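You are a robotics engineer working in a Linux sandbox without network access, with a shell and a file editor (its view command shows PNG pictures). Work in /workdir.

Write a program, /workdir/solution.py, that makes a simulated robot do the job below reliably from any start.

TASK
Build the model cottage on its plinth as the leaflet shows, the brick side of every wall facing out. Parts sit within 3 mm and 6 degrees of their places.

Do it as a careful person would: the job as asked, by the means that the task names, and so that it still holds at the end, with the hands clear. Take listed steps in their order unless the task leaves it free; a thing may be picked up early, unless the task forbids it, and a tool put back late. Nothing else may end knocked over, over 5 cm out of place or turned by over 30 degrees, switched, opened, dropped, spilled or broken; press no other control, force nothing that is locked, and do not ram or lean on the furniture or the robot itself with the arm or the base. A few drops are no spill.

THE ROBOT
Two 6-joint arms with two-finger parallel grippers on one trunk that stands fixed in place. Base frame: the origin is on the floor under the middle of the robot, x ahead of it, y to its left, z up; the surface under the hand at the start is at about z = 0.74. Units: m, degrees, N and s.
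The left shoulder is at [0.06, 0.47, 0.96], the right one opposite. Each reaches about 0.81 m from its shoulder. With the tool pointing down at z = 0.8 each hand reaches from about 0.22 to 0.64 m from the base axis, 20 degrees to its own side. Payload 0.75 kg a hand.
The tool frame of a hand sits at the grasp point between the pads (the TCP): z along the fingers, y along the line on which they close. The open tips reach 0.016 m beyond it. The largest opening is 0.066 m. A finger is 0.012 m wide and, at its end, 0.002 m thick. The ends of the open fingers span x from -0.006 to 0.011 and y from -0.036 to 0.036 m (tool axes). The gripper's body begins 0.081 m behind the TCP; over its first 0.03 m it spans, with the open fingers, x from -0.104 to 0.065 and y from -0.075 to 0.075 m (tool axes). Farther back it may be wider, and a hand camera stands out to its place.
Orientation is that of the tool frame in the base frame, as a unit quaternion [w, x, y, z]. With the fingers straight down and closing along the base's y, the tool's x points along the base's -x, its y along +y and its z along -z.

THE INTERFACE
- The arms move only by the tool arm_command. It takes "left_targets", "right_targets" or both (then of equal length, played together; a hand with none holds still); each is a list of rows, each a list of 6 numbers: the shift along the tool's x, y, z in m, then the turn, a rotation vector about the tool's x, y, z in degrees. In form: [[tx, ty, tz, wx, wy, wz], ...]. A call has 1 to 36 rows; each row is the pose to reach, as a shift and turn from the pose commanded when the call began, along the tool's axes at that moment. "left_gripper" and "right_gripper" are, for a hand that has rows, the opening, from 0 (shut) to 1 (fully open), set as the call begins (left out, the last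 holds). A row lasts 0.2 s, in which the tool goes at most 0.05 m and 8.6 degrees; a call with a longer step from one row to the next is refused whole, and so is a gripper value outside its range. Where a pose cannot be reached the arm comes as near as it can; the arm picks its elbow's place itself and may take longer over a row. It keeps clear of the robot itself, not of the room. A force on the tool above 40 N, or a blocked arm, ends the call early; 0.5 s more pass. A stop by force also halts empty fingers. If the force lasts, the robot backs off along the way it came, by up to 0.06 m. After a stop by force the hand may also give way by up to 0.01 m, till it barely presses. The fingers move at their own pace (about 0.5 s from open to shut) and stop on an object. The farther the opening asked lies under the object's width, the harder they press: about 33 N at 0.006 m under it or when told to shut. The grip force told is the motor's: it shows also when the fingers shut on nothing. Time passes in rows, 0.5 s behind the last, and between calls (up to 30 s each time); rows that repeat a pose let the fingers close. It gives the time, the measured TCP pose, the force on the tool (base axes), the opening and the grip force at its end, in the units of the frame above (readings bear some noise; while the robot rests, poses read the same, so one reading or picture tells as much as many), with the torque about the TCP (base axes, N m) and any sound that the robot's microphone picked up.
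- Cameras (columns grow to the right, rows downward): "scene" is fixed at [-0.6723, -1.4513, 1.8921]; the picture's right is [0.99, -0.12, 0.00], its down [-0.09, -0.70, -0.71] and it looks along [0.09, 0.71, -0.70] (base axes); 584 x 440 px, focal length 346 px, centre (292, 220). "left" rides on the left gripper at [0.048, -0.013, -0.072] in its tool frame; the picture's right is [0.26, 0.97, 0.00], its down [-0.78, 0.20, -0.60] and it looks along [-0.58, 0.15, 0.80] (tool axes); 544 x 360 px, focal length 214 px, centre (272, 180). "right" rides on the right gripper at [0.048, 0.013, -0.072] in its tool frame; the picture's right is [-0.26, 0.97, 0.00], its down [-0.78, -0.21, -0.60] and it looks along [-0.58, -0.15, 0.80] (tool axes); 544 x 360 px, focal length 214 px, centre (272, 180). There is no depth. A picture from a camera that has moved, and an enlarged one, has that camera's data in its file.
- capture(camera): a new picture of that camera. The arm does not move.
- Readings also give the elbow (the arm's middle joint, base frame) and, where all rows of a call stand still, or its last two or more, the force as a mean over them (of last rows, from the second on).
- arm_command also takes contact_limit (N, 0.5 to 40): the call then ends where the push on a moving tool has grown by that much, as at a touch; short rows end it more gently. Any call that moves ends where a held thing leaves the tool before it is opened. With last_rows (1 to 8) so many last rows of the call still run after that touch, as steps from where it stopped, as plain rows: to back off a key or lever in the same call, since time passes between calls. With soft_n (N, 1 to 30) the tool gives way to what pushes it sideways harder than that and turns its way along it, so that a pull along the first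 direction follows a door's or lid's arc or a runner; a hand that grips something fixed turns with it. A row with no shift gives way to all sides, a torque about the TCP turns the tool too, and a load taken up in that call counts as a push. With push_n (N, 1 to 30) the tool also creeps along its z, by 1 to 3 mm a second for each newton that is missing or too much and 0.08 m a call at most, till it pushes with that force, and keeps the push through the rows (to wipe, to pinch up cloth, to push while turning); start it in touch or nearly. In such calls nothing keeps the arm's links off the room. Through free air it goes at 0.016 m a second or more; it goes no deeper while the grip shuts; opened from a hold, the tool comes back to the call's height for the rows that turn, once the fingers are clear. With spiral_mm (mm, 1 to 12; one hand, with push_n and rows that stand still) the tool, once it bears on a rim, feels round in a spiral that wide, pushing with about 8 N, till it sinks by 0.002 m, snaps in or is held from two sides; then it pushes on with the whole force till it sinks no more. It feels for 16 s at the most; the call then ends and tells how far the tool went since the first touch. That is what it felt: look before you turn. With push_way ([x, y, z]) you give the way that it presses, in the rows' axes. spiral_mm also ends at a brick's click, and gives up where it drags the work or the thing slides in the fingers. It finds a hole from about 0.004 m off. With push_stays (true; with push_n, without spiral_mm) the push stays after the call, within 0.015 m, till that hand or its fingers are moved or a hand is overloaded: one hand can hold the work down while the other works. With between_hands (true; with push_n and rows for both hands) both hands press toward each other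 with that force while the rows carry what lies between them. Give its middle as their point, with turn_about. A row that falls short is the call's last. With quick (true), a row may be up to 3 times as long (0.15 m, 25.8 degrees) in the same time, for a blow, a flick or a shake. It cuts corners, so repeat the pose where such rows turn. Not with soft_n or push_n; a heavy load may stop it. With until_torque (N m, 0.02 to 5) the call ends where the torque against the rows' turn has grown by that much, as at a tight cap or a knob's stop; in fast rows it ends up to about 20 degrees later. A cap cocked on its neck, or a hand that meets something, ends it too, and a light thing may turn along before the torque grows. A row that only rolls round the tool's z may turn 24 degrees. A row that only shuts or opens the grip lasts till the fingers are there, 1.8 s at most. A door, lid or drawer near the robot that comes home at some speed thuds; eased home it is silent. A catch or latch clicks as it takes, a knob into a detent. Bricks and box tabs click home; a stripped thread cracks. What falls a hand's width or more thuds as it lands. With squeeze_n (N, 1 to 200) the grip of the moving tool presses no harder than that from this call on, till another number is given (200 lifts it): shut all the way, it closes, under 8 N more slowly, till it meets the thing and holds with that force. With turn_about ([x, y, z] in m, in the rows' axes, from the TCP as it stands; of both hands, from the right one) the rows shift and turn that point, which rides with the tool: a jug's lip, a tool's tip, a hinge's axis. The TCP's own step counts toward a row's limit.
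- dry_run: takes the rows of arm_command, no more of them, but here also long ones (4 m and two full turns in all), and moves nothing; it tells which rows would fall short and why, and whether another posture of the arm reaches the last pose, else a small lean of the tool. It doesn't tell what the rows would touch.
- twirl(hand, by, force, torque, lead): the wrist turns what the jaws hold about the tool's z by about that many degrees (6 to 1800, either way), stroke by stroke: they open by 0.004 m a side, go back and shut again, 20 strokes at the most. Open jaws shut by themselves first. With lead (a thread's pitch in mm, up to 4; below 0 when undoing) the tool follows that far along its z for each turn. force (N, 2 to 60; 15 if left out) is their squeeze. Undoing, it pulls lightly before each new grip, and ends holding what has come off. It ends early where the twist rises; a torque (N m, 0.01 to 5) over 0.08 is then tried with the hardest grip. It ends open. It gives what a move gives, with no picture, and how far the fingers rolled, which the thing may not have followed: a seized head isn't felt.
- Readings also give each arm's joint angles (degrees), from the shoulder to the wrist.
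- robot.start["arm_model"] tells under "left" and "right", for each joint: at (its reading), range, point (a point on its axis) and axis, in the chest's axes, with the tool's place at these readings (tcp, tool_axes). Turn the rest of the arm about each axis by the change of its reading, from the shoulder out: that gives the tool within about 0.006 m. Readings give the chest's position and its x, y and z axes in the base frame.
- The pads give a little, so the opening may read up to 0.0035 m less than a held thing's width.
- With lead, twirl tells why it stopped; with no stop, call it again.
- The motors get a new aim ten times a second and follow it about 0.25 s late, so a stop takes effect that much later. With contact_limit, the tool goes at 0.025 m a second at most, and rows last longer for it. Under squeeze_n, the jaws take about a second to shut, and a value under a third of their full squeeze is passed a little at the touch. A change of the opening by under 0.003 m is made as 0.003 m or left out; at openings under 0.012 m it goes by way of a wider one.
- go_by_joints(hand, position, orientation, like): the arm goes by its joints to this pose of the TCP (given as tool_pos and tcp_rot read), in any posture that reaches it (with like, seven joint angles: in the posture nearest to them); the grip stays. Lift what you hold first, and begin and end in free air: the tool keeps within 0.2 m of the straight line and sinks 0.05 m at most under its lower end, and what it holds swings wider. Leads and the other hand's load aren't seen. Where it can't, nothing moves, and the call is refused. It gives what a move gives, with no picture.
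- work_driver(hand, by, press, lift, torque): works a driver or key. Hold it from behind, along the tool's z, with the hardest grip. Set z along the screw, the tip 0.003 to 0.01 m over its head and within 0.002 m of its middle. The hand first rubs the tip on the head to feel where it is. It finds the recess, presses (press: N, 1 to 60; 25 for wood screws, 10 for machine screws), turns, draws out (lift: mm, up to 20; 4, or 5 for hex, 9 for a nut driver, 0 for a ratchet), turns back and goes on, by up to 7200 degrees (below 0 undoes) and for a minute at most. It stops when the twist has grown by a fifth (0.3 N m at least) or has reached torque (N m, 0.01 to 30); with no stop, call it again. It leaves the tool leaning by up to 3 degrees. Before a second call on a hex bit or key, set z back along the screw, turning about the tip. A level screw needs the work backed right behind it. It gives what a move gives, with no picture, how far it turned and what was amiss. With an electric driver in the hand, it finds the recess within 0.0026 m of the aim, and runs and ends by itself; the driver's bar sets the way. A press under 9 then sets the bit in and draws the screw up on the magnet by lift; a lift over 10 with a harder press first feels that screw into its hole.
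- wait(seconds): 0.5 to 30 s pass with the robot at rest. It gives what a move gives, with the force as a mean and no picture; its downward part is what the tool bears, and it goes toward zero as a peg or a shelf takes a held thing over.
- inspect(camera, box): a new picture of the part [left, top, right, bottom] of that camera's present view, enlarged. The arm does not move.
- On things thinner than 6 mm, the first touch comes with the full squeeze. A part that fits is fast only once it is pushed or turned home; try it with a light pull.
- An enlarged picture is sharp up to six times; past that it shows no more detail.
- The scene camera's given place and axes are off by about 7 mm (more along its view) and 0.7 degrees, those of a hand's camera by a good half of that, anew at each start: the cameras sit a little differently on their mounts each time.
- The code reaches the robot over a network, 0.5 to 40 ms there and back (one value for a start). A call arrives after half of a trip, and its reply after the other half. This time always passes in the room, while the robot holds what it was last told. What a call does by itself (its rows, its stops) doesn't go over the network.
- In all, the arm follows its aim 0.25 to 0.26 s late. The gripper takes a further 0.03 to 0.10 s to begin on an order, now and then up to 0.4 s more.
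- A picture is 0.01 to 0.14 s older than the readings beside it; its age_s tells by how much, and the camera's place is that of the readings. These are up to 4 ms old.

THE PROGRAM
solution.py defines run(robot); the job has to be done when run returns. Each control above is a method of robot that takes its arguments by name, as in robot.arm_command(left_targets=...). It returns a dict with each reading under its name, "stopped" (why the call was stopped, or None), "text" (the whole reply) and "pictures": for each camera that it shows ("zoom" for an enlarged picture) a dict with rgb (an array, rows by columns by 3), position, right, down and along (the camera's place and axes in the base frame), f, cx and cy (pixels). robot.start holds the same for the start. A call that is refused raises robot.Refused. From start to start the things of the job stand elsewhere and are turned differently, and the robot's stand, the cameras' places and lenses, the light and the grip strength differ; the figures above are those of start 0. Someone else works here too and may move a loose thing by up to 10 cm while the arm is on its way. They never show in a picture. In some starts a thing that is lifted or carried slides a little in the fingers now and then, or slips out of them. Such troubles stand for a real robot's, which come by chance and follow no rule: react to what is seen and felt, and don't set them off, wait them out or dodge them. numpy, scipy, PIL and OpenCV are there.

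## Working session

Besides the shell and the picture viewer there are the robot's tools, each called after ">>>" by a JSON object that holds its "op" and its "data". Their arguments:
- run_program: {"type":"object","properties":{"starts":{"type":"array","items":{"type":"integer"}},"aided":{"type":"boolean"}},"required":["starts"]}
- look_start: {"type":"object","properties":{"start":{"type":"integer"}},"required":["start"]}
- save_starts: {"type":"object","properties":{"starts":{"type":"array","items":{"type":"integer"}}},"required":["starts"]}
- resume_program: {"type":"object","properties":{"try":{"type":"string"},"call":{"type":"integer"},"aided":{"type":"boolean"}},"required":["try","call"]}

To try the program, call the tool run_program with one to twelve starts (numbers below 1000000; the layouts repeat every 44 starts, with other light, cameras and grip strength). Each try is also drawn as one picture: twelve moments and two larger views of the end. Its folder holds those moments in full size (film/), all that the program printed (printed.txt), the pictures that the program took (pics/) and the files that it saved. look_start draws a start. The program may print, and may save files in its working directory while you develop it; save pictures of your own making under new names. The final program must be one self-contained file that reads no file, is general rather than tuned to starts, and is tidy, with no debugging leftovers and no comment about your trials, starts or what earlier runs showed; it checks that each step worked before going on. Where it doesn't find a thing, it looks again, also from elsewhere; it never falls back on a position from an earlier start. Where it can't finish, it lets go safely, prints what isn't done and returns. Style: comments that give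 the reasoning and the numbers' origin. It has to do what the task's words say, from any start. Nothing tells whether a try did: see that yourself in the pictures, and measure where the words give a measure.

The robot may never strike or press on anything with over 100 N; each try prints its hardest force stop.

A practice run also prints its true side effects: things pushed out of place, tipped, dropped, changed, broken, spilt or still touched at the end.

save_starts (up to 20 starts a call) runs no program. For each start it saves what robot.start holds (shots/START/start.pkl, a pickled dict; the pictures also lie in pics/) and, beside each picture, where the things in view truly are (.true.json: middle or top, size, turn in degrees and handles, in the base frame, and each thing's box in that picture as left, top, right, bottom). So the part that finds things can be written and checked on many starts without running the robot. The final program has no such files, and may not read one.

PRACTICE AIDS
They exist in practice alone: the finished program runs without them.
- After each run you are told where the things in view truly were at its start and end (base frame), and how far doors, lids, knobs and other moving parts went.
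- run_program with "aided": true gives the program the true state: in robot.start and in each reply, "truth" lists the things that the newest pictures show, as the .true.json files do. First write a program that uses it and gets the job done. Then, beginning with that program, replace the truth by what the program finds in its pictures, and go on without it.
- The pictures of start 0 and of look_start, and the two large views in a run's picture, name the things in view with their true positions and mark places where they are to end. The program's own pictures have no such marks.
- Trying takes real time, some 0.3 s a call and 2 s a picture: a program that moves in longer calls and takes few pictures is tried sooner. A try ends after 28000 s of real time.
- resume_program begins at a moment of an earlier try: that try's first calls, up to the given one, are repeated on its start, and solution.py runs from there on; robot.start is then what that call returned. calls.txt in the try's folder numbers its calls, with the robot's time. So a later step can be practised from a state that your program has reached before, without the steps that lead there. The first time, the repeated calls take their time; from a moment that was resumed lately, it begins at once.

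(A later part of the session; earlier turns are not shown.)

```bash
cd /workdir/src; cat a_geometry.py b_shape.py c_kit.py c_robot.py
```

```text
import functools
import itertools

import cv2
import numpy as np
from scipy.optimize import least_squares
from scipy.sparse.csgraph import dijkstra
from scipy.spatial import ConvexHull
from scipy.spatial.transform import Rotation

# ----------------------------------------------------------------------------
# Poses: 4 x 4 matrices, in metres. A small change of a pose is six numbers,
# a turn about the pose's own origin and a shift, both along the base axes.
# ----------------------------------------------------------------------------
MM = 1e-3
DEG = np.pi / 180
EX, EY, EZ = np.eye(3)
RANDOM = np.random.default_rng(0)


def unit(v):
    v = np.asarray(v, float)
    return v / np.maximum(np.linalg.norm(v, axis=-1, keepdims=True), 1e-12)


def cross(a, b):
    """np.cross without its overhead."""
    return np.stack([a[..., 1] * b[..., 2] - a[..., 2] * b[..., 1],
                     a[..., 2] * b[..., 0] - a[..., 0] * b[..., 2],
                     a[..., 0] * b[..., 1] - a[..., 1] * b[..., 0]], -1)


def rot(vector):
    """Rotation matrices of one or many rotation vectors (radians)."""
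    vector = np.asarray(vector, float)
    if vector.ndim == 1:
        return cv2.Rodrigues(vector)[0]
    return Rotation.from_rotvec(vector).as_matrix()


def rotvec(R):
    return Rotation.from_matrix(R).as_rotvec()


def pose(p=(0, 0, 0), R=np.eye(3)):
    p, R = np.asarray(p, float), np.asarray(R, float)
    T = np.zeros(np.broadcast_shapes(p.shape[:-1], R.shape[:-2]) + (4, 4))
    T[..., :3, :3], T[..., :3, 3], T[..., 3, 3] = R, p, 1
    return T


def upright(x, y, z, yaw=0.0):
    return pose((x, y, z), rot(EZ * yaw))


def inv(T):
    R = np.swapaxes(T[..., :3, :3], -1, -2)
    return pose(-(R @ T[..., :3, 3:])[..., 0], R)


def apply(T, points):
    return np.asarray(points) @ T[:3, :3].T + T[:3, 3]


def shifted(T, shift):
    return pose(T[..., :3, 3] + shift, T[..., :3, :3])


def nudged(T, change):
    change = np.asarray(change, float)
    return pose(T[..., :3, 3] + change[..., 3:], rot(change[..., :3]) @ T[..., :3, :3])


def change_to(A, B):
    """The change that takes pose A to pose B."""
    turn = rotvec(B[..., :3, :3] @ np.swapaxes(A[..., :3, :3], -1, -2))
    return np.concatenate([turn, B[..., :3, 3] - A[..., :3, 3]], -1)


def apart(A, B):
    """Distance and angle between two poses."""
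    d = change_to(A, B)
    return np.linalg.norm(d[..., 3:], axis=-1), np.linalg.norm(d[..., :3], axis=-1)


def yaw_of(T):
    return np.arctan2(T[1, 0], T[0, 0])


def spread(turn, shift):
    """Six standard deviations from degrees and millimetres (one value or three each)."""
    return np.r_[np.broadcast_to(turn, 3) * DEG, np.broadcast_to(shift, 3) * MM]


def distinct(ways):
    """Directions without those that repeat an earlier one or its opposite."""
    ways = unit(ways)
    return ways[~np.triu(np.abs(ways @ ways.T) > 0.9995, 1).any(0)]


class Solid:
    """A convex body, for hiding and for collisions."""

    def __init__(self, corners):
        hull = ConvexHull(corners)
        self.corners = np.asarray(corners, float)[hull.vertices]
        keep = np.unique(hull.equations.round(5), axis=0, return_index=True)[1]
        self.planes = hull.equations[keep]      # inside where n.x + d <= 0
        self.middle = (self.corners.min(0) + self.corners.max(0)) / 2
        self.radius = np.linalg.norm(self.corners - self.middle, axis=1).max()
        self.normals = distinct(self.planes[:, :3])
        on = np.abs(self.corners @ self.planes[:, :3].T + self.planes[:, 3]) < 1e-6
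        a, b = np.nonzero(np.triu(on @ on.T.astype(int) >= 2, 1))
        self.ways = distinct(self.corners[a] - self.corners[b])

    def gap(self, other, T):
        """The widest gap to another body, whose poses in this one's axes are T (separating axes)."""
        turn = np.swapaxes(T[:, :3, :3], 1, 2)
        crossed = cross((other.ways @ turn)[:, :, None], self.ways).reshape(len(T), -1, 3)
        axes = np.concatenate([self.normals + 0 * T[:, :1, :3], other.normals @ turn,
                               unit(crossed + 1e-9 * self.normals[0])], 1).transpose(0, 2, 1)
        mine, theirs = self.corners @ axes, (other.corners @ turn + T[:, None, :3, 3]) @ axes
        return np.maximum(theirs.min(1) - mine.max(1), mine.min(1) - theirs.max(1)).max(1)

    def near(self, points):
        return ((points @ self.planes[:, :3].T + self.planes[:, 3]).max(-1) < 0.01).any()

    def hides(self, eyes, points, grow):
        """Which sight lines from eyes to points pass through the body, grown by so much."""
        ray = points - eyes
        eyes = eyes + 0 * ray
        along = np.clip((ray * (self.middle - eyes)).sum(1) / (ray * ray).sum(1), 0, 1)
        miss = eyes + along[:, None] * ray - self.middle
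        near = np.flatnonzero((miss * miss).sum(1) < (self.radius + 2 * abs(grow)) ** 2)
        hidden = np.zeros(len(points), bool)
        if len(near):
            start = eyes[near] @ self.planes[:, :3].T + self.planes[:, 3] - grow
            rate = ray[near] @ self.planes[:, :3].T
            t = -start / np.where(np.abs(rate) < 1e-12, 1e-12, rate)
            enter = np.where(rate < 0, t, 0).max(1)
            leave = np.where(rate >= 0, t, 1).min(1)
            hidden[near] = (enter < leave) & (start.max(1) > 0.004)     # a camera's own housing hides nothing
        return hidden


def clearance(moving, fixed, cap):
    """The least gap, up to `cap`, between moving bodies [(solid, n poses)] and fixed ones [(solid, pose)]."""
    gaps = np.full(len(moving[0][1]), cap)
    bounds = np.array([(c.min(0), c.max(0)) for c in (apply(T, solid.corners) for solid, T in fixed)])
    for solid, T in moving if len(gaps) else ():
        corners = solid.corners @ np.swapaxes(T[:, :3, :3], 1, 2) + T[:, None, :3, 3]
        low, high = corners.min(1), corners.max(1)
        for k in np.flatnonzero(np.maximum(low.min(0) - bounds[:, 1], bounds[:, 0] - high.max(0)).max(1) < cap):
            least = np.maximum(low - bounds[k, 1], bounds[k, 0] - high).max(1)
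            near = np.flatnonzero((least < gaps) & (gaps > 0))
            if len(near):
                gap = fixed[k][0].gap(solid, inv(fixed[k][1]) @ T[near])
                gaps[near] = np.minimum(gaps[near], np.maximum(least[near], gap))
    return gaps


def box_corners(x, y, z):
    return np.array(list(itertools.product(x, y, z)), float)
from a_geometry import *  # DEV

# ----------------------------------------------------------------------------
# Shapes: what a thing looks like (edges, coloured patches) and the room it takes.
# ----------------------------------------------------------------------------
# How the logarithm of (red, green, blue) changes across an edge, toward its marked side.
BRIGHTER = unit([1, 1, 1])
BRICKIER = unit([1, 0.3, 0])
WARMER = unit([1, 0, -1])
ANY = np.zeros(3)
MATERIALS = ["table", "wood", "cobble", "floor", "brick", "mortar", "tenon", "plaster",
             "slate", "clay", "green", "black"]


class Shape:
    """Built in millimetres, kept in metres."""

    def __init__(self, pitch=4.0):
        self.pitch = pitch      # spacing of the points along edges
        self.solids, self.rounds, self._edges, self._fine, self._patches = [], [], [], [], []

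    def edge(self, a, b, face, other=None, side=None, tone=ANY, fine=False):
        """A straight edge on one face, or between two. `tone` is the change of colour toward
        `side`. Fine edges repeat every few millimetres and so help only a fit that is nearly right."""
        a, b = np.array(a, float), np.array(b, float)
        n = max(1, round(np.linalg.norm(b - a) / self.pitch))
        face = unit(face)
        other = face if other is None else unit(other)
        side = -unit(face + other) if side is None else unit(side)
        for t in (np.arange(n) + 0.5) / n:
            self._edges.append([(a + t * (b - a)) * MM, unit(b - a), side, tone, face, other])
            self._fine.append(fine)

    def outline(self, corners, face, tone, skip=(), fine=False):
        """The border of a flat convex figure whose inside differs from its ground by `tone`."""
        corners = np.array(corners, float)
        for i, (a, b) in enumerate(zip(corners, np.roll(corners, -1, 0))):
            if i not in skip:
                side = np.cross(face, b - a)
                self.edge(a, b, face, side=side * np.sign(side @ (corners.mean(0) - a)), tone=tone, fine=fine)

    def patch(self, corners, face, material, where=None):
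        """A rectangle of one material; `where` picks the points that belong to it."""
        corner, u, _, v = np.array(corners, float)
        u, v = u - corner, v - corner
        nu, nv = (max(1, round(np.linalg.norm(w) / (1.8 * self.pitch))) for w in (u, v))
        area = np.linalg.norm(np.cross(u, v)) / (nu * nv) * MM * MM
        for i, j in itertools.product(range(nu), range(nv)):
            p = corner + u * (i + 0.5) / nu + v * (j + 0.5) / nv
            if where is None or where(p):
                self._patches.append(np.r_[p * MM, unit(face), area, MATERIALS.index(material)])

    def solid(self, corners):
        self.solids.append(Solid(np.array(corners, float) * MM))

    def creases(self, corners, rise, skip=(), ends=(0, 1), material=None):
        """The edges of a figure swept along `rise`, but for the sides in `skip`; the figure's
        corners run anticlockwise as seen from the end of `rise`."""
        low, rise = np.array(corners, float), np.array(rise, float)
        walls = unit(np.cross(np.roll(low, -1, 0) - low, rise))
        for i, (a, b) in enumerate(zip(low, np.roll(low, -1, 0))):
            if np.cross(walls[i - 1], walls[i]) @ rise > 0 and not {i, (i - 1) % len(low)} & set(skip):
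                self.edge(a, a + rise, walls[i], walls[i - 1])
            if i not in skip:
                for end in ends:
                    self.edge(a + end * rise, b + end * rise, walls[i], rise * (2 * end - 1))
                if material:
                    self.patch([a, b, b + rise, a + rise], walls[i], material)

    def box(self, x, y, z, material=None, ends=(0, 1)):
        self.solid(box_corners(x, y, z))
        self.creases(level(x, y, z[0]), (0, 0, z[1] - z[0]), ends=ends, material=material)
        for end in ends if material else ():
            self.patch(level(x, y, z[end]), EZ * (2 * end - 1), material)

    def turned(self, z, radius, material, rims=(0, 1)):
        """A cylinder or cone about the z axis: heights and radii at its two ends."""
        self.solid(np.r_[circle(0, 0, z[0], radius[0], 8), circle(0, 0, z[1], radius[1], 8)])
        share = np.linspace(0, 1, 2 * max(1, round((z[1] - z[0]) / self.pitch)) + 1)[1::2]
        self.rounds.append(((z[0] + share * (z[1] - z[0])) * MM, (radius[0] + share * (radius[1] - radius[0])) * MM,
                            (radius[1] - radius[0]) / (z[1] - z[0])))
        for end in rims:
            ring = circle(0, 0, z[end], radius[end], 16)
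            for a, b in zip(ring, np.roll(ring, -1, 0)):
                self.edge(a, b, (a + b) * [1, 1, 0], EZ * (2 * end - 1))
        low, high = (circle(0, 0, height, sum(radius) / 2, 8) for height in z)
        for i in range(8):
            self.patch([low[i - 1], low[i], high[i], high[i - 1]], (low[i - 1] + low[i]) * [1, 1, 0], material)

    def finish(self):
        self.edges, self.fine = np.array(self._edges).reshape(-1, 6, 3), np.array(self._fine, bool)
        self.patches = np.array(self._patches).reshape(-1, 8)
        self.corners = np.concatenate([s.corners for s in self.solids])
        self.bounds = Solid(box_corners(*zip(self.corners.min(0), self.corners.max(0))))
        self.middle = self.bounds.middle
        return self


def level(x, y, z):
    """The corners of a level rectangle."""
    return np.array([(x[0], y[0], z), (x[1], y[0], z), (x[1], y[1], z), (x[0], y[1], z)], float)


def panel(x, y, z):
    """The corners of an upright rectangle along x."""
    return level(x, z, y)[:, [0, 2, 1]]


def circle(x, y, z, radius, n=12):
    """A polygon whose sides touch the circle at their middles."""
    a = (np.arange(n) + 0.5) * 2 * np.pi / n
    r = radius / np.cos(np.pi / n)
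    return np.c_[x + r * np.cos(a), y + r * np.sin(a), np.full(n, z)]
from b_shape import *  # DEV

# ----------------------------------------------------------------------------
# The kit, in millimetres, as measured in close pictures. A part's z = 0 is the level
# of the plinth's top when it is built in; its front (bricks, door knob) faces -y.
# ----------------------------------------------------------------------------
TABLE = 0.74
PLINTH_TOP = TABLE + 0.026
PIER_SOCKETS = [(-65, -26), (65, -26), (65, 64), (-65, 64)]
STACK_SOCKET, DOOR_SLOT, LAMP_HOLE = (30, 19), (-22, -18.4), (88.5, -68)
FLOOR, PATH = ((-65, 65), (-26, 64)), ((-37, -1), (-86, -26))
HOLES = [((x - u, x + u), (y - v, y + v)) for (x, y), u, v in
         [(p, 10.5, 10.5) for p in PIER_SOCKETS + [STACK_SOCKET]] + [(DOOR_SLOT, 17.7, 4.2), (LAMP_HOLE, 6, 6)]]
COURSE, BRICK, JOINT, RELIEF = 9, 21, 0.7, 0.7     # half a joint; how far bricks stand proud
QUARTERS = [rot(EZ * k * np.pi / 2).round() for k in range(4)]


def within(x, y, areas, by=0.0):
    return np.any([(u[0] - by < x) & (x < u[1] + by) & (v[0] - by < y) & (y < v[1] + by) for u, v in areas], 0)


def plinth_shape():
    """Origin: the middle of the top; x to the right and y away, seen from the door."""
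    s = Shape(6)
    s.box((-105, 105), (-86, 86), (-26, 0))
    for x, y in HOLES[:-1]:
        s.outline(level(x, y, 0), EZ, -BRIGHTER)
    s.outline(circle(*LAMP_HOLE, 0, 6), EZ, -BRIGHTER)
    for a, b, side in (((-53, -26), (53, -26), EY), ((-53, 64), (53, 64), -EY),
                       ((-65, -14), (-65, 52), EX), ((65, -14), (65, 52), -EX)):
        s.edge(a + (0,), b + (0,), EZ, side=side, tone=WARMER)
    s.patch(level(*FLOOR, 0), EZ, "floor", lambda p: not within(p[0], p[1], HOLES, 2))
    s.patch(level((-105, 105), (-86, 86), 0), EZ, "cobble", lambda p: not within(p[0], p[1], HOLES + [FLOOR, PATH], 5))
    for row in range(14):
        y = -86 + (row + 0.5) * 172 / 14
        for x in np.arange(-96 - 9 * (row % 2), 106, 18):
            for side, half in ((EX, 8.4), (-EX, 8.4), (EY, 5.55), (-EY, 5.55)):
                p = np.array([x, y, 0]) - side * half
                if abs(p[0]) < 103 and abs(p[1]) < 84 and not within(p[0], p[1], HOLES + [FLOOR], 2.5):
                    way = np.cross(EZ, side)
                    s.edge(p - way, p + way, EZ, side=side, tone=BRIGHTER, fine=True)
    return s.finish()


def add_courses(s, x, y, rows, turn):
    """The level joints on a column's side."""
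    s.patch(panel(x, y, (0, rows * COURSE)) @ turn.T, turn @ -EY, "brick")
    for row in range(rows):
        face = panel((x[0] + 1, x[1] - 1), y - RELIEF, (row * COURSE + JOINT, (row + 1) * COURSE - JOINT))
        s.outline(face @ turn.T, turn @ -EY, BRICKIER, fine=True, skip=(1, 3) + (0,) * (row == 0) + (2,) * (row == rows - 1))


def add_tenon(s, depth):
    s.solid(box_corners((-9, 9), (-9, 9), (-depth, 0)))
    s.creases(level((-9, 9), (-9, 9), 1.5 - depth), (0, 0, depth - 1.5), ends=(0,), material="tenon")
    s.patch(level((-9, 9), (-9, 9), -depth), -EZ, "tenon")


def pier_shape():
    """The grooves face +x and +y, as on the front left corner."""
    s = Shape(3.5)
    half, groove, back, mouth, top = 11.3, 3.55, 6, 5.65, 72
    for x, y in (((-half, back), (-half, back)), ((groove, half), (groove, half)),
                 ((-half, half), (-half, -groove)), ((-half, -groove), (-half, half))):
        s.solid(box_corners(x, y, (0, top)))
    add_tenon(s, 15)
    out = half + RELIEF / 2
    for turn, swap in ((QUARTERS[0], [0, 1, 2]), (QUARTERS[3], [1, 0, 2])):
        add_courses(s, (-half, half), -half, 8, turn)
        add_courses(s, (-half, -groove) if swap[0] == 0 else (groove, half), -half, 8, QUARTERS[1 + swap[0]])

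        def edge(a, b, *faces):
            s.edge(*(np.array(v, float)[swap] for v in (a, b) + faces))

        edge((-half, -out, top), (half, -out, top), -EY, EZ)
        edge((-half, -out, 0), (half, -out, 0), -EY, -EZ)
        edge((out, -out, 0), (out, -out, top), EX, -EY)
        edge((out, -half, 0), (out, -groove, 0), EX, -EZ)
        edge((half, groove, 0), (half, half, 0), EX, -EZ)
        edge((out, -half, top), (out, -mouth, top), EX, EZ)
        edge((half, mouth, top), (half, half, top), EX, EZ)
        edge((out, -groove - 0.3, 0), (out, -groove - 0.3, top - 4), EX, EY)
        edge((half, groove, 0), (half, groove, top - 4), EX, -EY)
        rim = np.array([(half, -mouth, top), (back - 0.7, -mouth, top), (back - 0.7, mouth, top), (half, mouth, top)])
        s.outline(rim[:, swap], EZ, ANY, skip=(3,))
        s.patch(np.array([(half, -3, 0), (half, half, 0), (half, half, top), (half, -3, top)])[:, swap], EX[swap], "mortar")
    s.edge((-out, -out, 0), (-out, -out, top), -EX, -EY)
    s.edge((half, half, 0), (half, half, top), EX, EY)
    s.patch(level((-half, back), (-half, back), top), EZ, "mortar")
    return s.finish()


def add_bricks(s, half, rows, gaps):
    """Running bond from the left on the front of a wall; `gaps` are left bare."""
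    def bare(x, z):
        return abs(x) > (half(z) if callable(half) else half) or bool(gaps) and within(x, z, gaps)

    left = -(half(rows[0] * COURSE) if callable(half) else half)
    s.patch(panel((left, -left), -3, (rows[0] * COURSE, rows[1] * COURSE)), -EY, "brick", lambda p: not bare(p[0], p[2]))
    for row in range(*rows):
        z = (row + 0.5) * COURSE
        for x in np.arange(left + BRICK / 2 * (1 - row % 2), -left + BRICK / 2, BRICK):
            for dx, dz, side in [(dx, sign * 3.8, -sign * EZ) for dx in (-5, 5) for sign in (-1, 1)] + [(-9.8, 0, EX), (9.8, 0, -EX)]:
                p, way = np.array([x + dx, -3.5, z + dz]), np.cross(EY, side)
                if not any(bare(p[0] + k * side[0], p[2] + k * side[2]) for k in (-2, 2)) and p[2] > 1:
                    s.edge(p - way, p + way, -EY, side=side, tone=BRICKIER, fine=True)


def add_window(s, x):
    s.outline(panel((x - 12.4, x + 12.4), -3.9, (26.7, 54)), -EY, BRIGHTER)
    for u, z in itertools.product((x - 5.6, x + 5.6), (34.1, 46.7)):
        s.outline(panel((u - 4.4, u + 4.4), -3.8, (z - 4.95, z + 4.95)), -EY, -BRIGHTER, fine=True)
    return (x - 12.5, x + 12.5), (26.5, 54.5)


def add_slab(s, outline, field, plastered):
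    """A wall's outline (x, z), the ends of its brickwork, and the plaster on its back."""
    s.creases([(x, 3, z) for x, z in outline], (0, -6, 0), material="mortar")
    for sign in (-1, 1):
        s.edge((sign * (field - JOINT), -3.3, 0), (sign * (field - JOINT), -3.3, 72), -EY, side=-sign * EX, tone=BRICKIER)
    back = panel((-field, field), 3.2, (plastered, 72))
    s.outline(back, EY, BRIGHTER, skip=(0,) * (plastered == 0) + (2,) * (len(outline) != 9))
    s.patch(back, EY, "plaster")


def wall_shape(doorway):
    s = Shape(5)
    x = 58.5
    if doorway:
        for u, z in (((-x, -36.2), (0, 72)), ((-7.8, x), (0, 72)), ((-37, -7), (54, 72))):
            s.solid(box_corners(u, (-3, 3), z))
        add_slab(s, [(-x, 0), (-36.2, 0), (-36.2, 54), (-7.8, 54), (-7.8, 0), (x, 0), (x, 72), (-x, 72)], 52.5, 54)
        s.patch(panel((-x, x), 3, (0, 54)), EY, "mortar", lambda p: not -36 < p[0] < -8)
        gaps = [((-36, -8), (-1, 54)), add_window(s, 23.5)]
    else:
        s.solid(box_corners((-x, x), (-3, 3), (0, 72)))
        add_slab(s, [(-x, 0), (x, 0), (x, 72), (-x, 72)], 52.5, 0)
        gaps = [(u, (row * COURSE, (row + 1) * COURSE)) for row, u in
                enumerate([(0, 21), (-10.5, 10.5), (-21, 21), (-31.5, 31.5), (-21, 42)], 3)]
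        s.patch(panel((-x, x), -3, (0, 72)), -EY, "mortar", lambda p: within(p[0], p[2], gaps))
        for u, z in gaps:
            s.outline(panel(u, -3.3, z), -EY, -BRICKIER, skip=(0, 2))
    add_bricks(s, 52.5, (0, 8), gaps + [((-x, x), (72, 80))])
    return s.finish()


def gable_shape():
    s = Shape(5)
    x, eaves, apex = 38.5, 54.5, 121
    head = [(eaves, 72), (eaves, 74), (0, apex), (-eaves, 74), (-eaves, 72)]
    s.solid(box_corners((-x, x), (-3, 3), (0, 72)))
    s.solid([(u, y, z) for u, z in head for y in (-3, 3)])
    add_slab(s, [(-x, 0), (x, 0), (x, 72)] + head + [(-x, 72)], 32.5, 0)

    def half(z):
        return min(eaves, (apex - z) * eaves / 47)

    s.patch(panel((-eaves, eaves), 3, (72, apex)), EY, "mortar", lambda p: abs(p[0]) < half(p[2]))
    add_bricks(s, 32.5, (0, 8), [add_window(s, 0)])
    add_bricks(s, half, (8, 13), [])
    return s.finish()


def door_shape():
    s = Shape(3)
    s.box((-16, 16), (-2.5, 2.5), (-10, 58), "green")
    for x, z in itertools.product(((-9.8, -2), (2, 9.8)), ((5, 22), (28, 49.5))):
        s.outline(panel(x, -2.8, z), -EY, BRIGHTER, fine=True)
    s.outline(circle(10.5, 25, -3.5, 1.4, 6)[:, [0, 2, 1]], -EY, WARMER, fine=True)
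    return s.finish()


def stack_shape():
    s = Shape(4)
    s.box((-10.5, 10.5), (-10.5, 10.5), (0, 153))
    s.patch(level((-10.3, 10.3), (-10.3, 10.3), 153), EZ, "mortar")
    for turn in QUARTERS:
        add_courses(s, (-10.3, 10.3), -10.3, 17, turn)
    add_tenon(s, 16)
    s.turned((153, 161), (3.8, 3.8), "tenon", rims=(0,))
    return s.finish()


def lamp_shape():
    s = Shape(3)
    for z, radius, material, rims in (
            ((-15, 0), (4.4, 4.4), "black", (0,)), ((0, 12), (7.8, 7.8), "black", (0,)),
            ((12, 18.5), (7.8, 4), "black", ()), ((18.5, 58.5), (4, 4), "black", ()),
            ((58.5, 74), (6.5, 6.5), "plaster", (0,)), ((74, 75.5), (8.5, 8.5), "black", (0,)),
            ((75.5, 82), (8.5, 1.5), "black", (0,))):
        s.turned(z, radius, material, rims)
    return s.finish()


def pot_shape():
    s = Shape(2)
    s.turned((0, 4.5), (9, 9), "clay", (0,))
    s.turned((4.5, 20), (8, 8), "clay", ())
    s.turned((20, 24), (9, 9), "clay", (0, 1))
    s.outline(circle(0, 0, 24, 4.4, 16), EZ, -BRIGHTER)
    s.outline(circle(0, 0, 0, 5.4, 16), -EZ, -BRIGHTER)
    s.patch(level((-9, 9), (-9, 9), 24), EZ, "clay", lambda p: 5 < np.hypot(p[0], p[1]) < 9)
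    return s.finish()


ROOF_APEX = 56.5      # of the underside, above the lower edge of the eaves


def roof_shape():
    """Origin: in the middle between the lower edges of the eaves."""
    s = Shape(6)
    half, hole, eaves, lip, thick, crest, fin = 86, (17.5, 42.5), 65, (68, 4), 6.5, 72, 5
    slope = ROOF_APEX / eaves
    up, hole_edge = unit([0, slope, 1]), ROOF_APEX + thick - 12.5 * slope
    for sign in (-1, 1):
        def section(y, x):
            return np.array([(x, y, ROOF_APEX - y * slope), (x, eaves, 0), (x, *lip),
                             (x, y, ROOF_APEX + thick - y * slope)]) * [1, sign, 1]

        for y, x in ((0, (-half, hole[0])), (0, (hole[1], half)), (12.5, hole)):
            s.solid(np.r_[section(y, x[0]), section(y, x[1])])
        s.creases(section(0, -sign * half), (2 * half * sign, 0, 0), skip=(3,))
        s.patch(np.r_[section(8, -half)[2:], section(8, half)[:1:-1]], up * [1, sign, 1], "slate",
                lambda p: not (hole[0] < p[0] < hole[1] and abs(p[1]) < 13))
        s.patch(np.r_[section(0, -half)[:2], section(0, half)[1::-1]], -up * [1, sign, 1], "black")
        foot = ROOF_APEX + thick - fin * slope
        rim = np.array([(hole[0], fin, foot), (hole[0], 12.5, hole_edge), (hole[1], 12.5, hole_edge), (hole[1], fin, foot)])
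        s.outline(rim * [1, sign, 1], up * [1, sign, 1], ANY, skip=(3,))
        for x in ((-half, hole[0]), (hole[1], half)):
            s.edge((x[0], sign * fin, foot), (x[1], sign * fin, foot), sign * EY, side=EZ, tone=WARMER)
            if sign > 0:
                ridge = [(fin, foot), (fin, crest - 2.4), (fin - 2.2, crest), (2.2 - fin, crest), (-fin, crest - 2.4), (-fin, foot)]
                s.solid([(u, y, z) for u in x for y, z in ridge])
                s.creases([(x[0], y, z) for y, z in ridge], (x[1] - x[0], 0, 0), skip=(5,), material="clay")
    return s.finish()


def board_shape(rails):
    """Origin: on the table under the middle. Rails: x, y, height, and the holes in them."""
    s = Shape(9)
    s.box((-125, 125), (-145, 145), (0, 8), "wood", ends=(1,))
    for x, y, height, holes in rails:
        s.box(x, y, (8, height), "wood", ends=(1,))
        for u, v, a, b in holes:
            s.outline(level((u - a, u + a), (v - b, v + b), height), EZ, -BRIGHTER)
    return s.finish()


PIER_RACK = [(85, y) for y in (-108, -36, 36, 108)]
WALL_RACK = {"doorway wall": -115, "weathered wall": -50, "first gable": 25, "second gable": 100}
SHAPES = {
    "plinth": plinth_shape(), "pier": pier_shape(), "doorway wall": wall_shape(True),
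    "weathered wall": wall_shape(False), "gable": gable_shape(), "door": door_shape(), "stack": stack_shape(),
    "lamp post": lamp_shape(), "pot": pot_shape(), "roof": roof_shape(),
    "wall board": board_shape([((68, 102), (-130, 130), 26, [(x, y, 11, 11) for x, y in PIER_RACK])] + [
        ((-117, 21), (y - 12, y + 12), 30, [(-48, y, 41 if "gable" in name else 61, 5.5)]) for name, y in WALL_RACK.items()]),
    "roof board": board_shape([((-119, 119), (-102, -68), 26, [(-85, -85, 17.7, 4.2)])])}


def site(x, y, yaw=0, z=0):
    return upright(x * MM, y * MM, z * MM, yaw * DEG)


# The leaflet's steps: the parts of a step, and their places on the plinth. Like parts may swap.
# Door and stack are one step there; the door comes first, as the stack would be in the hand's way.
# For the same reason the back piers come before the front ones.
STEPS = [
    (["door"], [site(*DOOR_SLOT)]),
    (["stack"], [site(*STACK_SOCKET)]),
    ([f"pier {k + 1}" for k in range(4)], [site(*PIER_SOCKETS[k], 90 * k) for k in (2, 3, 1, 0)]),
    (["first gable", "second gable"], [site(-65, 19, -90), site(65, 19, 90)]),
    (["doorway wall"], [site(0, -26)]),
    (["weathered wall"], [site(0, 64, 180)]),
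    (["roof"], [site(0, 19, 0, 121 - ROOF_APEX)]),
    (["lamp post"], [site(*LAMP_HOLE)]),
    (["pot"], [site(*STACK_SOCKET, 0, 153)])]
from c_kit import *  # DEV


def block_shape(*bodies):
    s = Shape()
    for corners in bodies:
        s.solid(corners)
    return s.finish()


@functools.lru_cache(maxsize=None)
def hand_shape(side, opening):
    """A hand in the tool's axes, its fingers so many whole millimetres apart; measured in
    pictures from the other hand."""
    finger = (np.r_[box_corners((-3, 7), (0, 2), (16,)), box_corners((-18, 19), (4, 21.5), (-30,)),
                    box_corners((-27, 27), (5, 28), (-52,))],
              box_corners((12, 32), (5, 26), (-55, -39)), np.r_[box_corners((-25, 25), (4, 28), (-60, -52)),
                                                               box_corners((-17, 17), (4, 28), (-76,))])
    lens = np.array([55, -14 if side == "left" else 14, -81])
    return block_shape(
        *((corners + [0, opening / 2, 0]) * [1, sign, 1] for corners in finger for sign in (1, -1)),
        np.r_[box_corners((-18, 18), (-76, 76), (-98, -74)), box_corners((-24, 24), (-25, 25), (-98, -80))],  # rail
        box_corners((-70, 16), (-23, 23), (-136, -85)),                                      # motor
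        box_corners((-23, 23), (-23, 23), (-13, 13)) @ rot(EY * 25 * DEG).T + [-86, 0, -117],  # idle camera
        box_corners((-9, 9), (-9, 9), (-9, 9)) @ rot(EY * -36 * DEG).T + lens,               # camera
        box_corners((25, 50), (lens[1] - 4, lens[1] + 4), (-90, -78)),                       # its stalk
        np.r_[circle(0, 0, -132, 38, 8), circle(0, 0, -230, 38, 8)])                         # wrist


FOREARM_SHAPE = block_shape(np.r_[circle(0, 0, -30, 36, 8), circle(0, 0, 300, 36, 8)])
# The table, and the robot's own platform and mast (base axes).
SURROUNDINGS = block_shape(box_corners((100, 1500), (-1200, 1200), (600, 1000 * TABLE)),
                           box_corners((-300, 140), (-560, 560), (600, 980)),
                           box_corners((-300, 100), (-130, 130), (980, 1900)))
# What stands round the kit is kept clear of with a good margin: the leaflet, which leans on its
# stand behind it, and low things at either side. Origin: on the table midway between the two boards.
OUTSKIRTS = block_shape(np.r_[box_corners((215, 480), (-275, 235), (0,)), box_corners((310, 480), (-275, 235), (290,))],
                        box_corners((-150, 480), (-800, -440), (0, 50)), box_corners((-150, 480), (520, 800), (0, 50)))
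```

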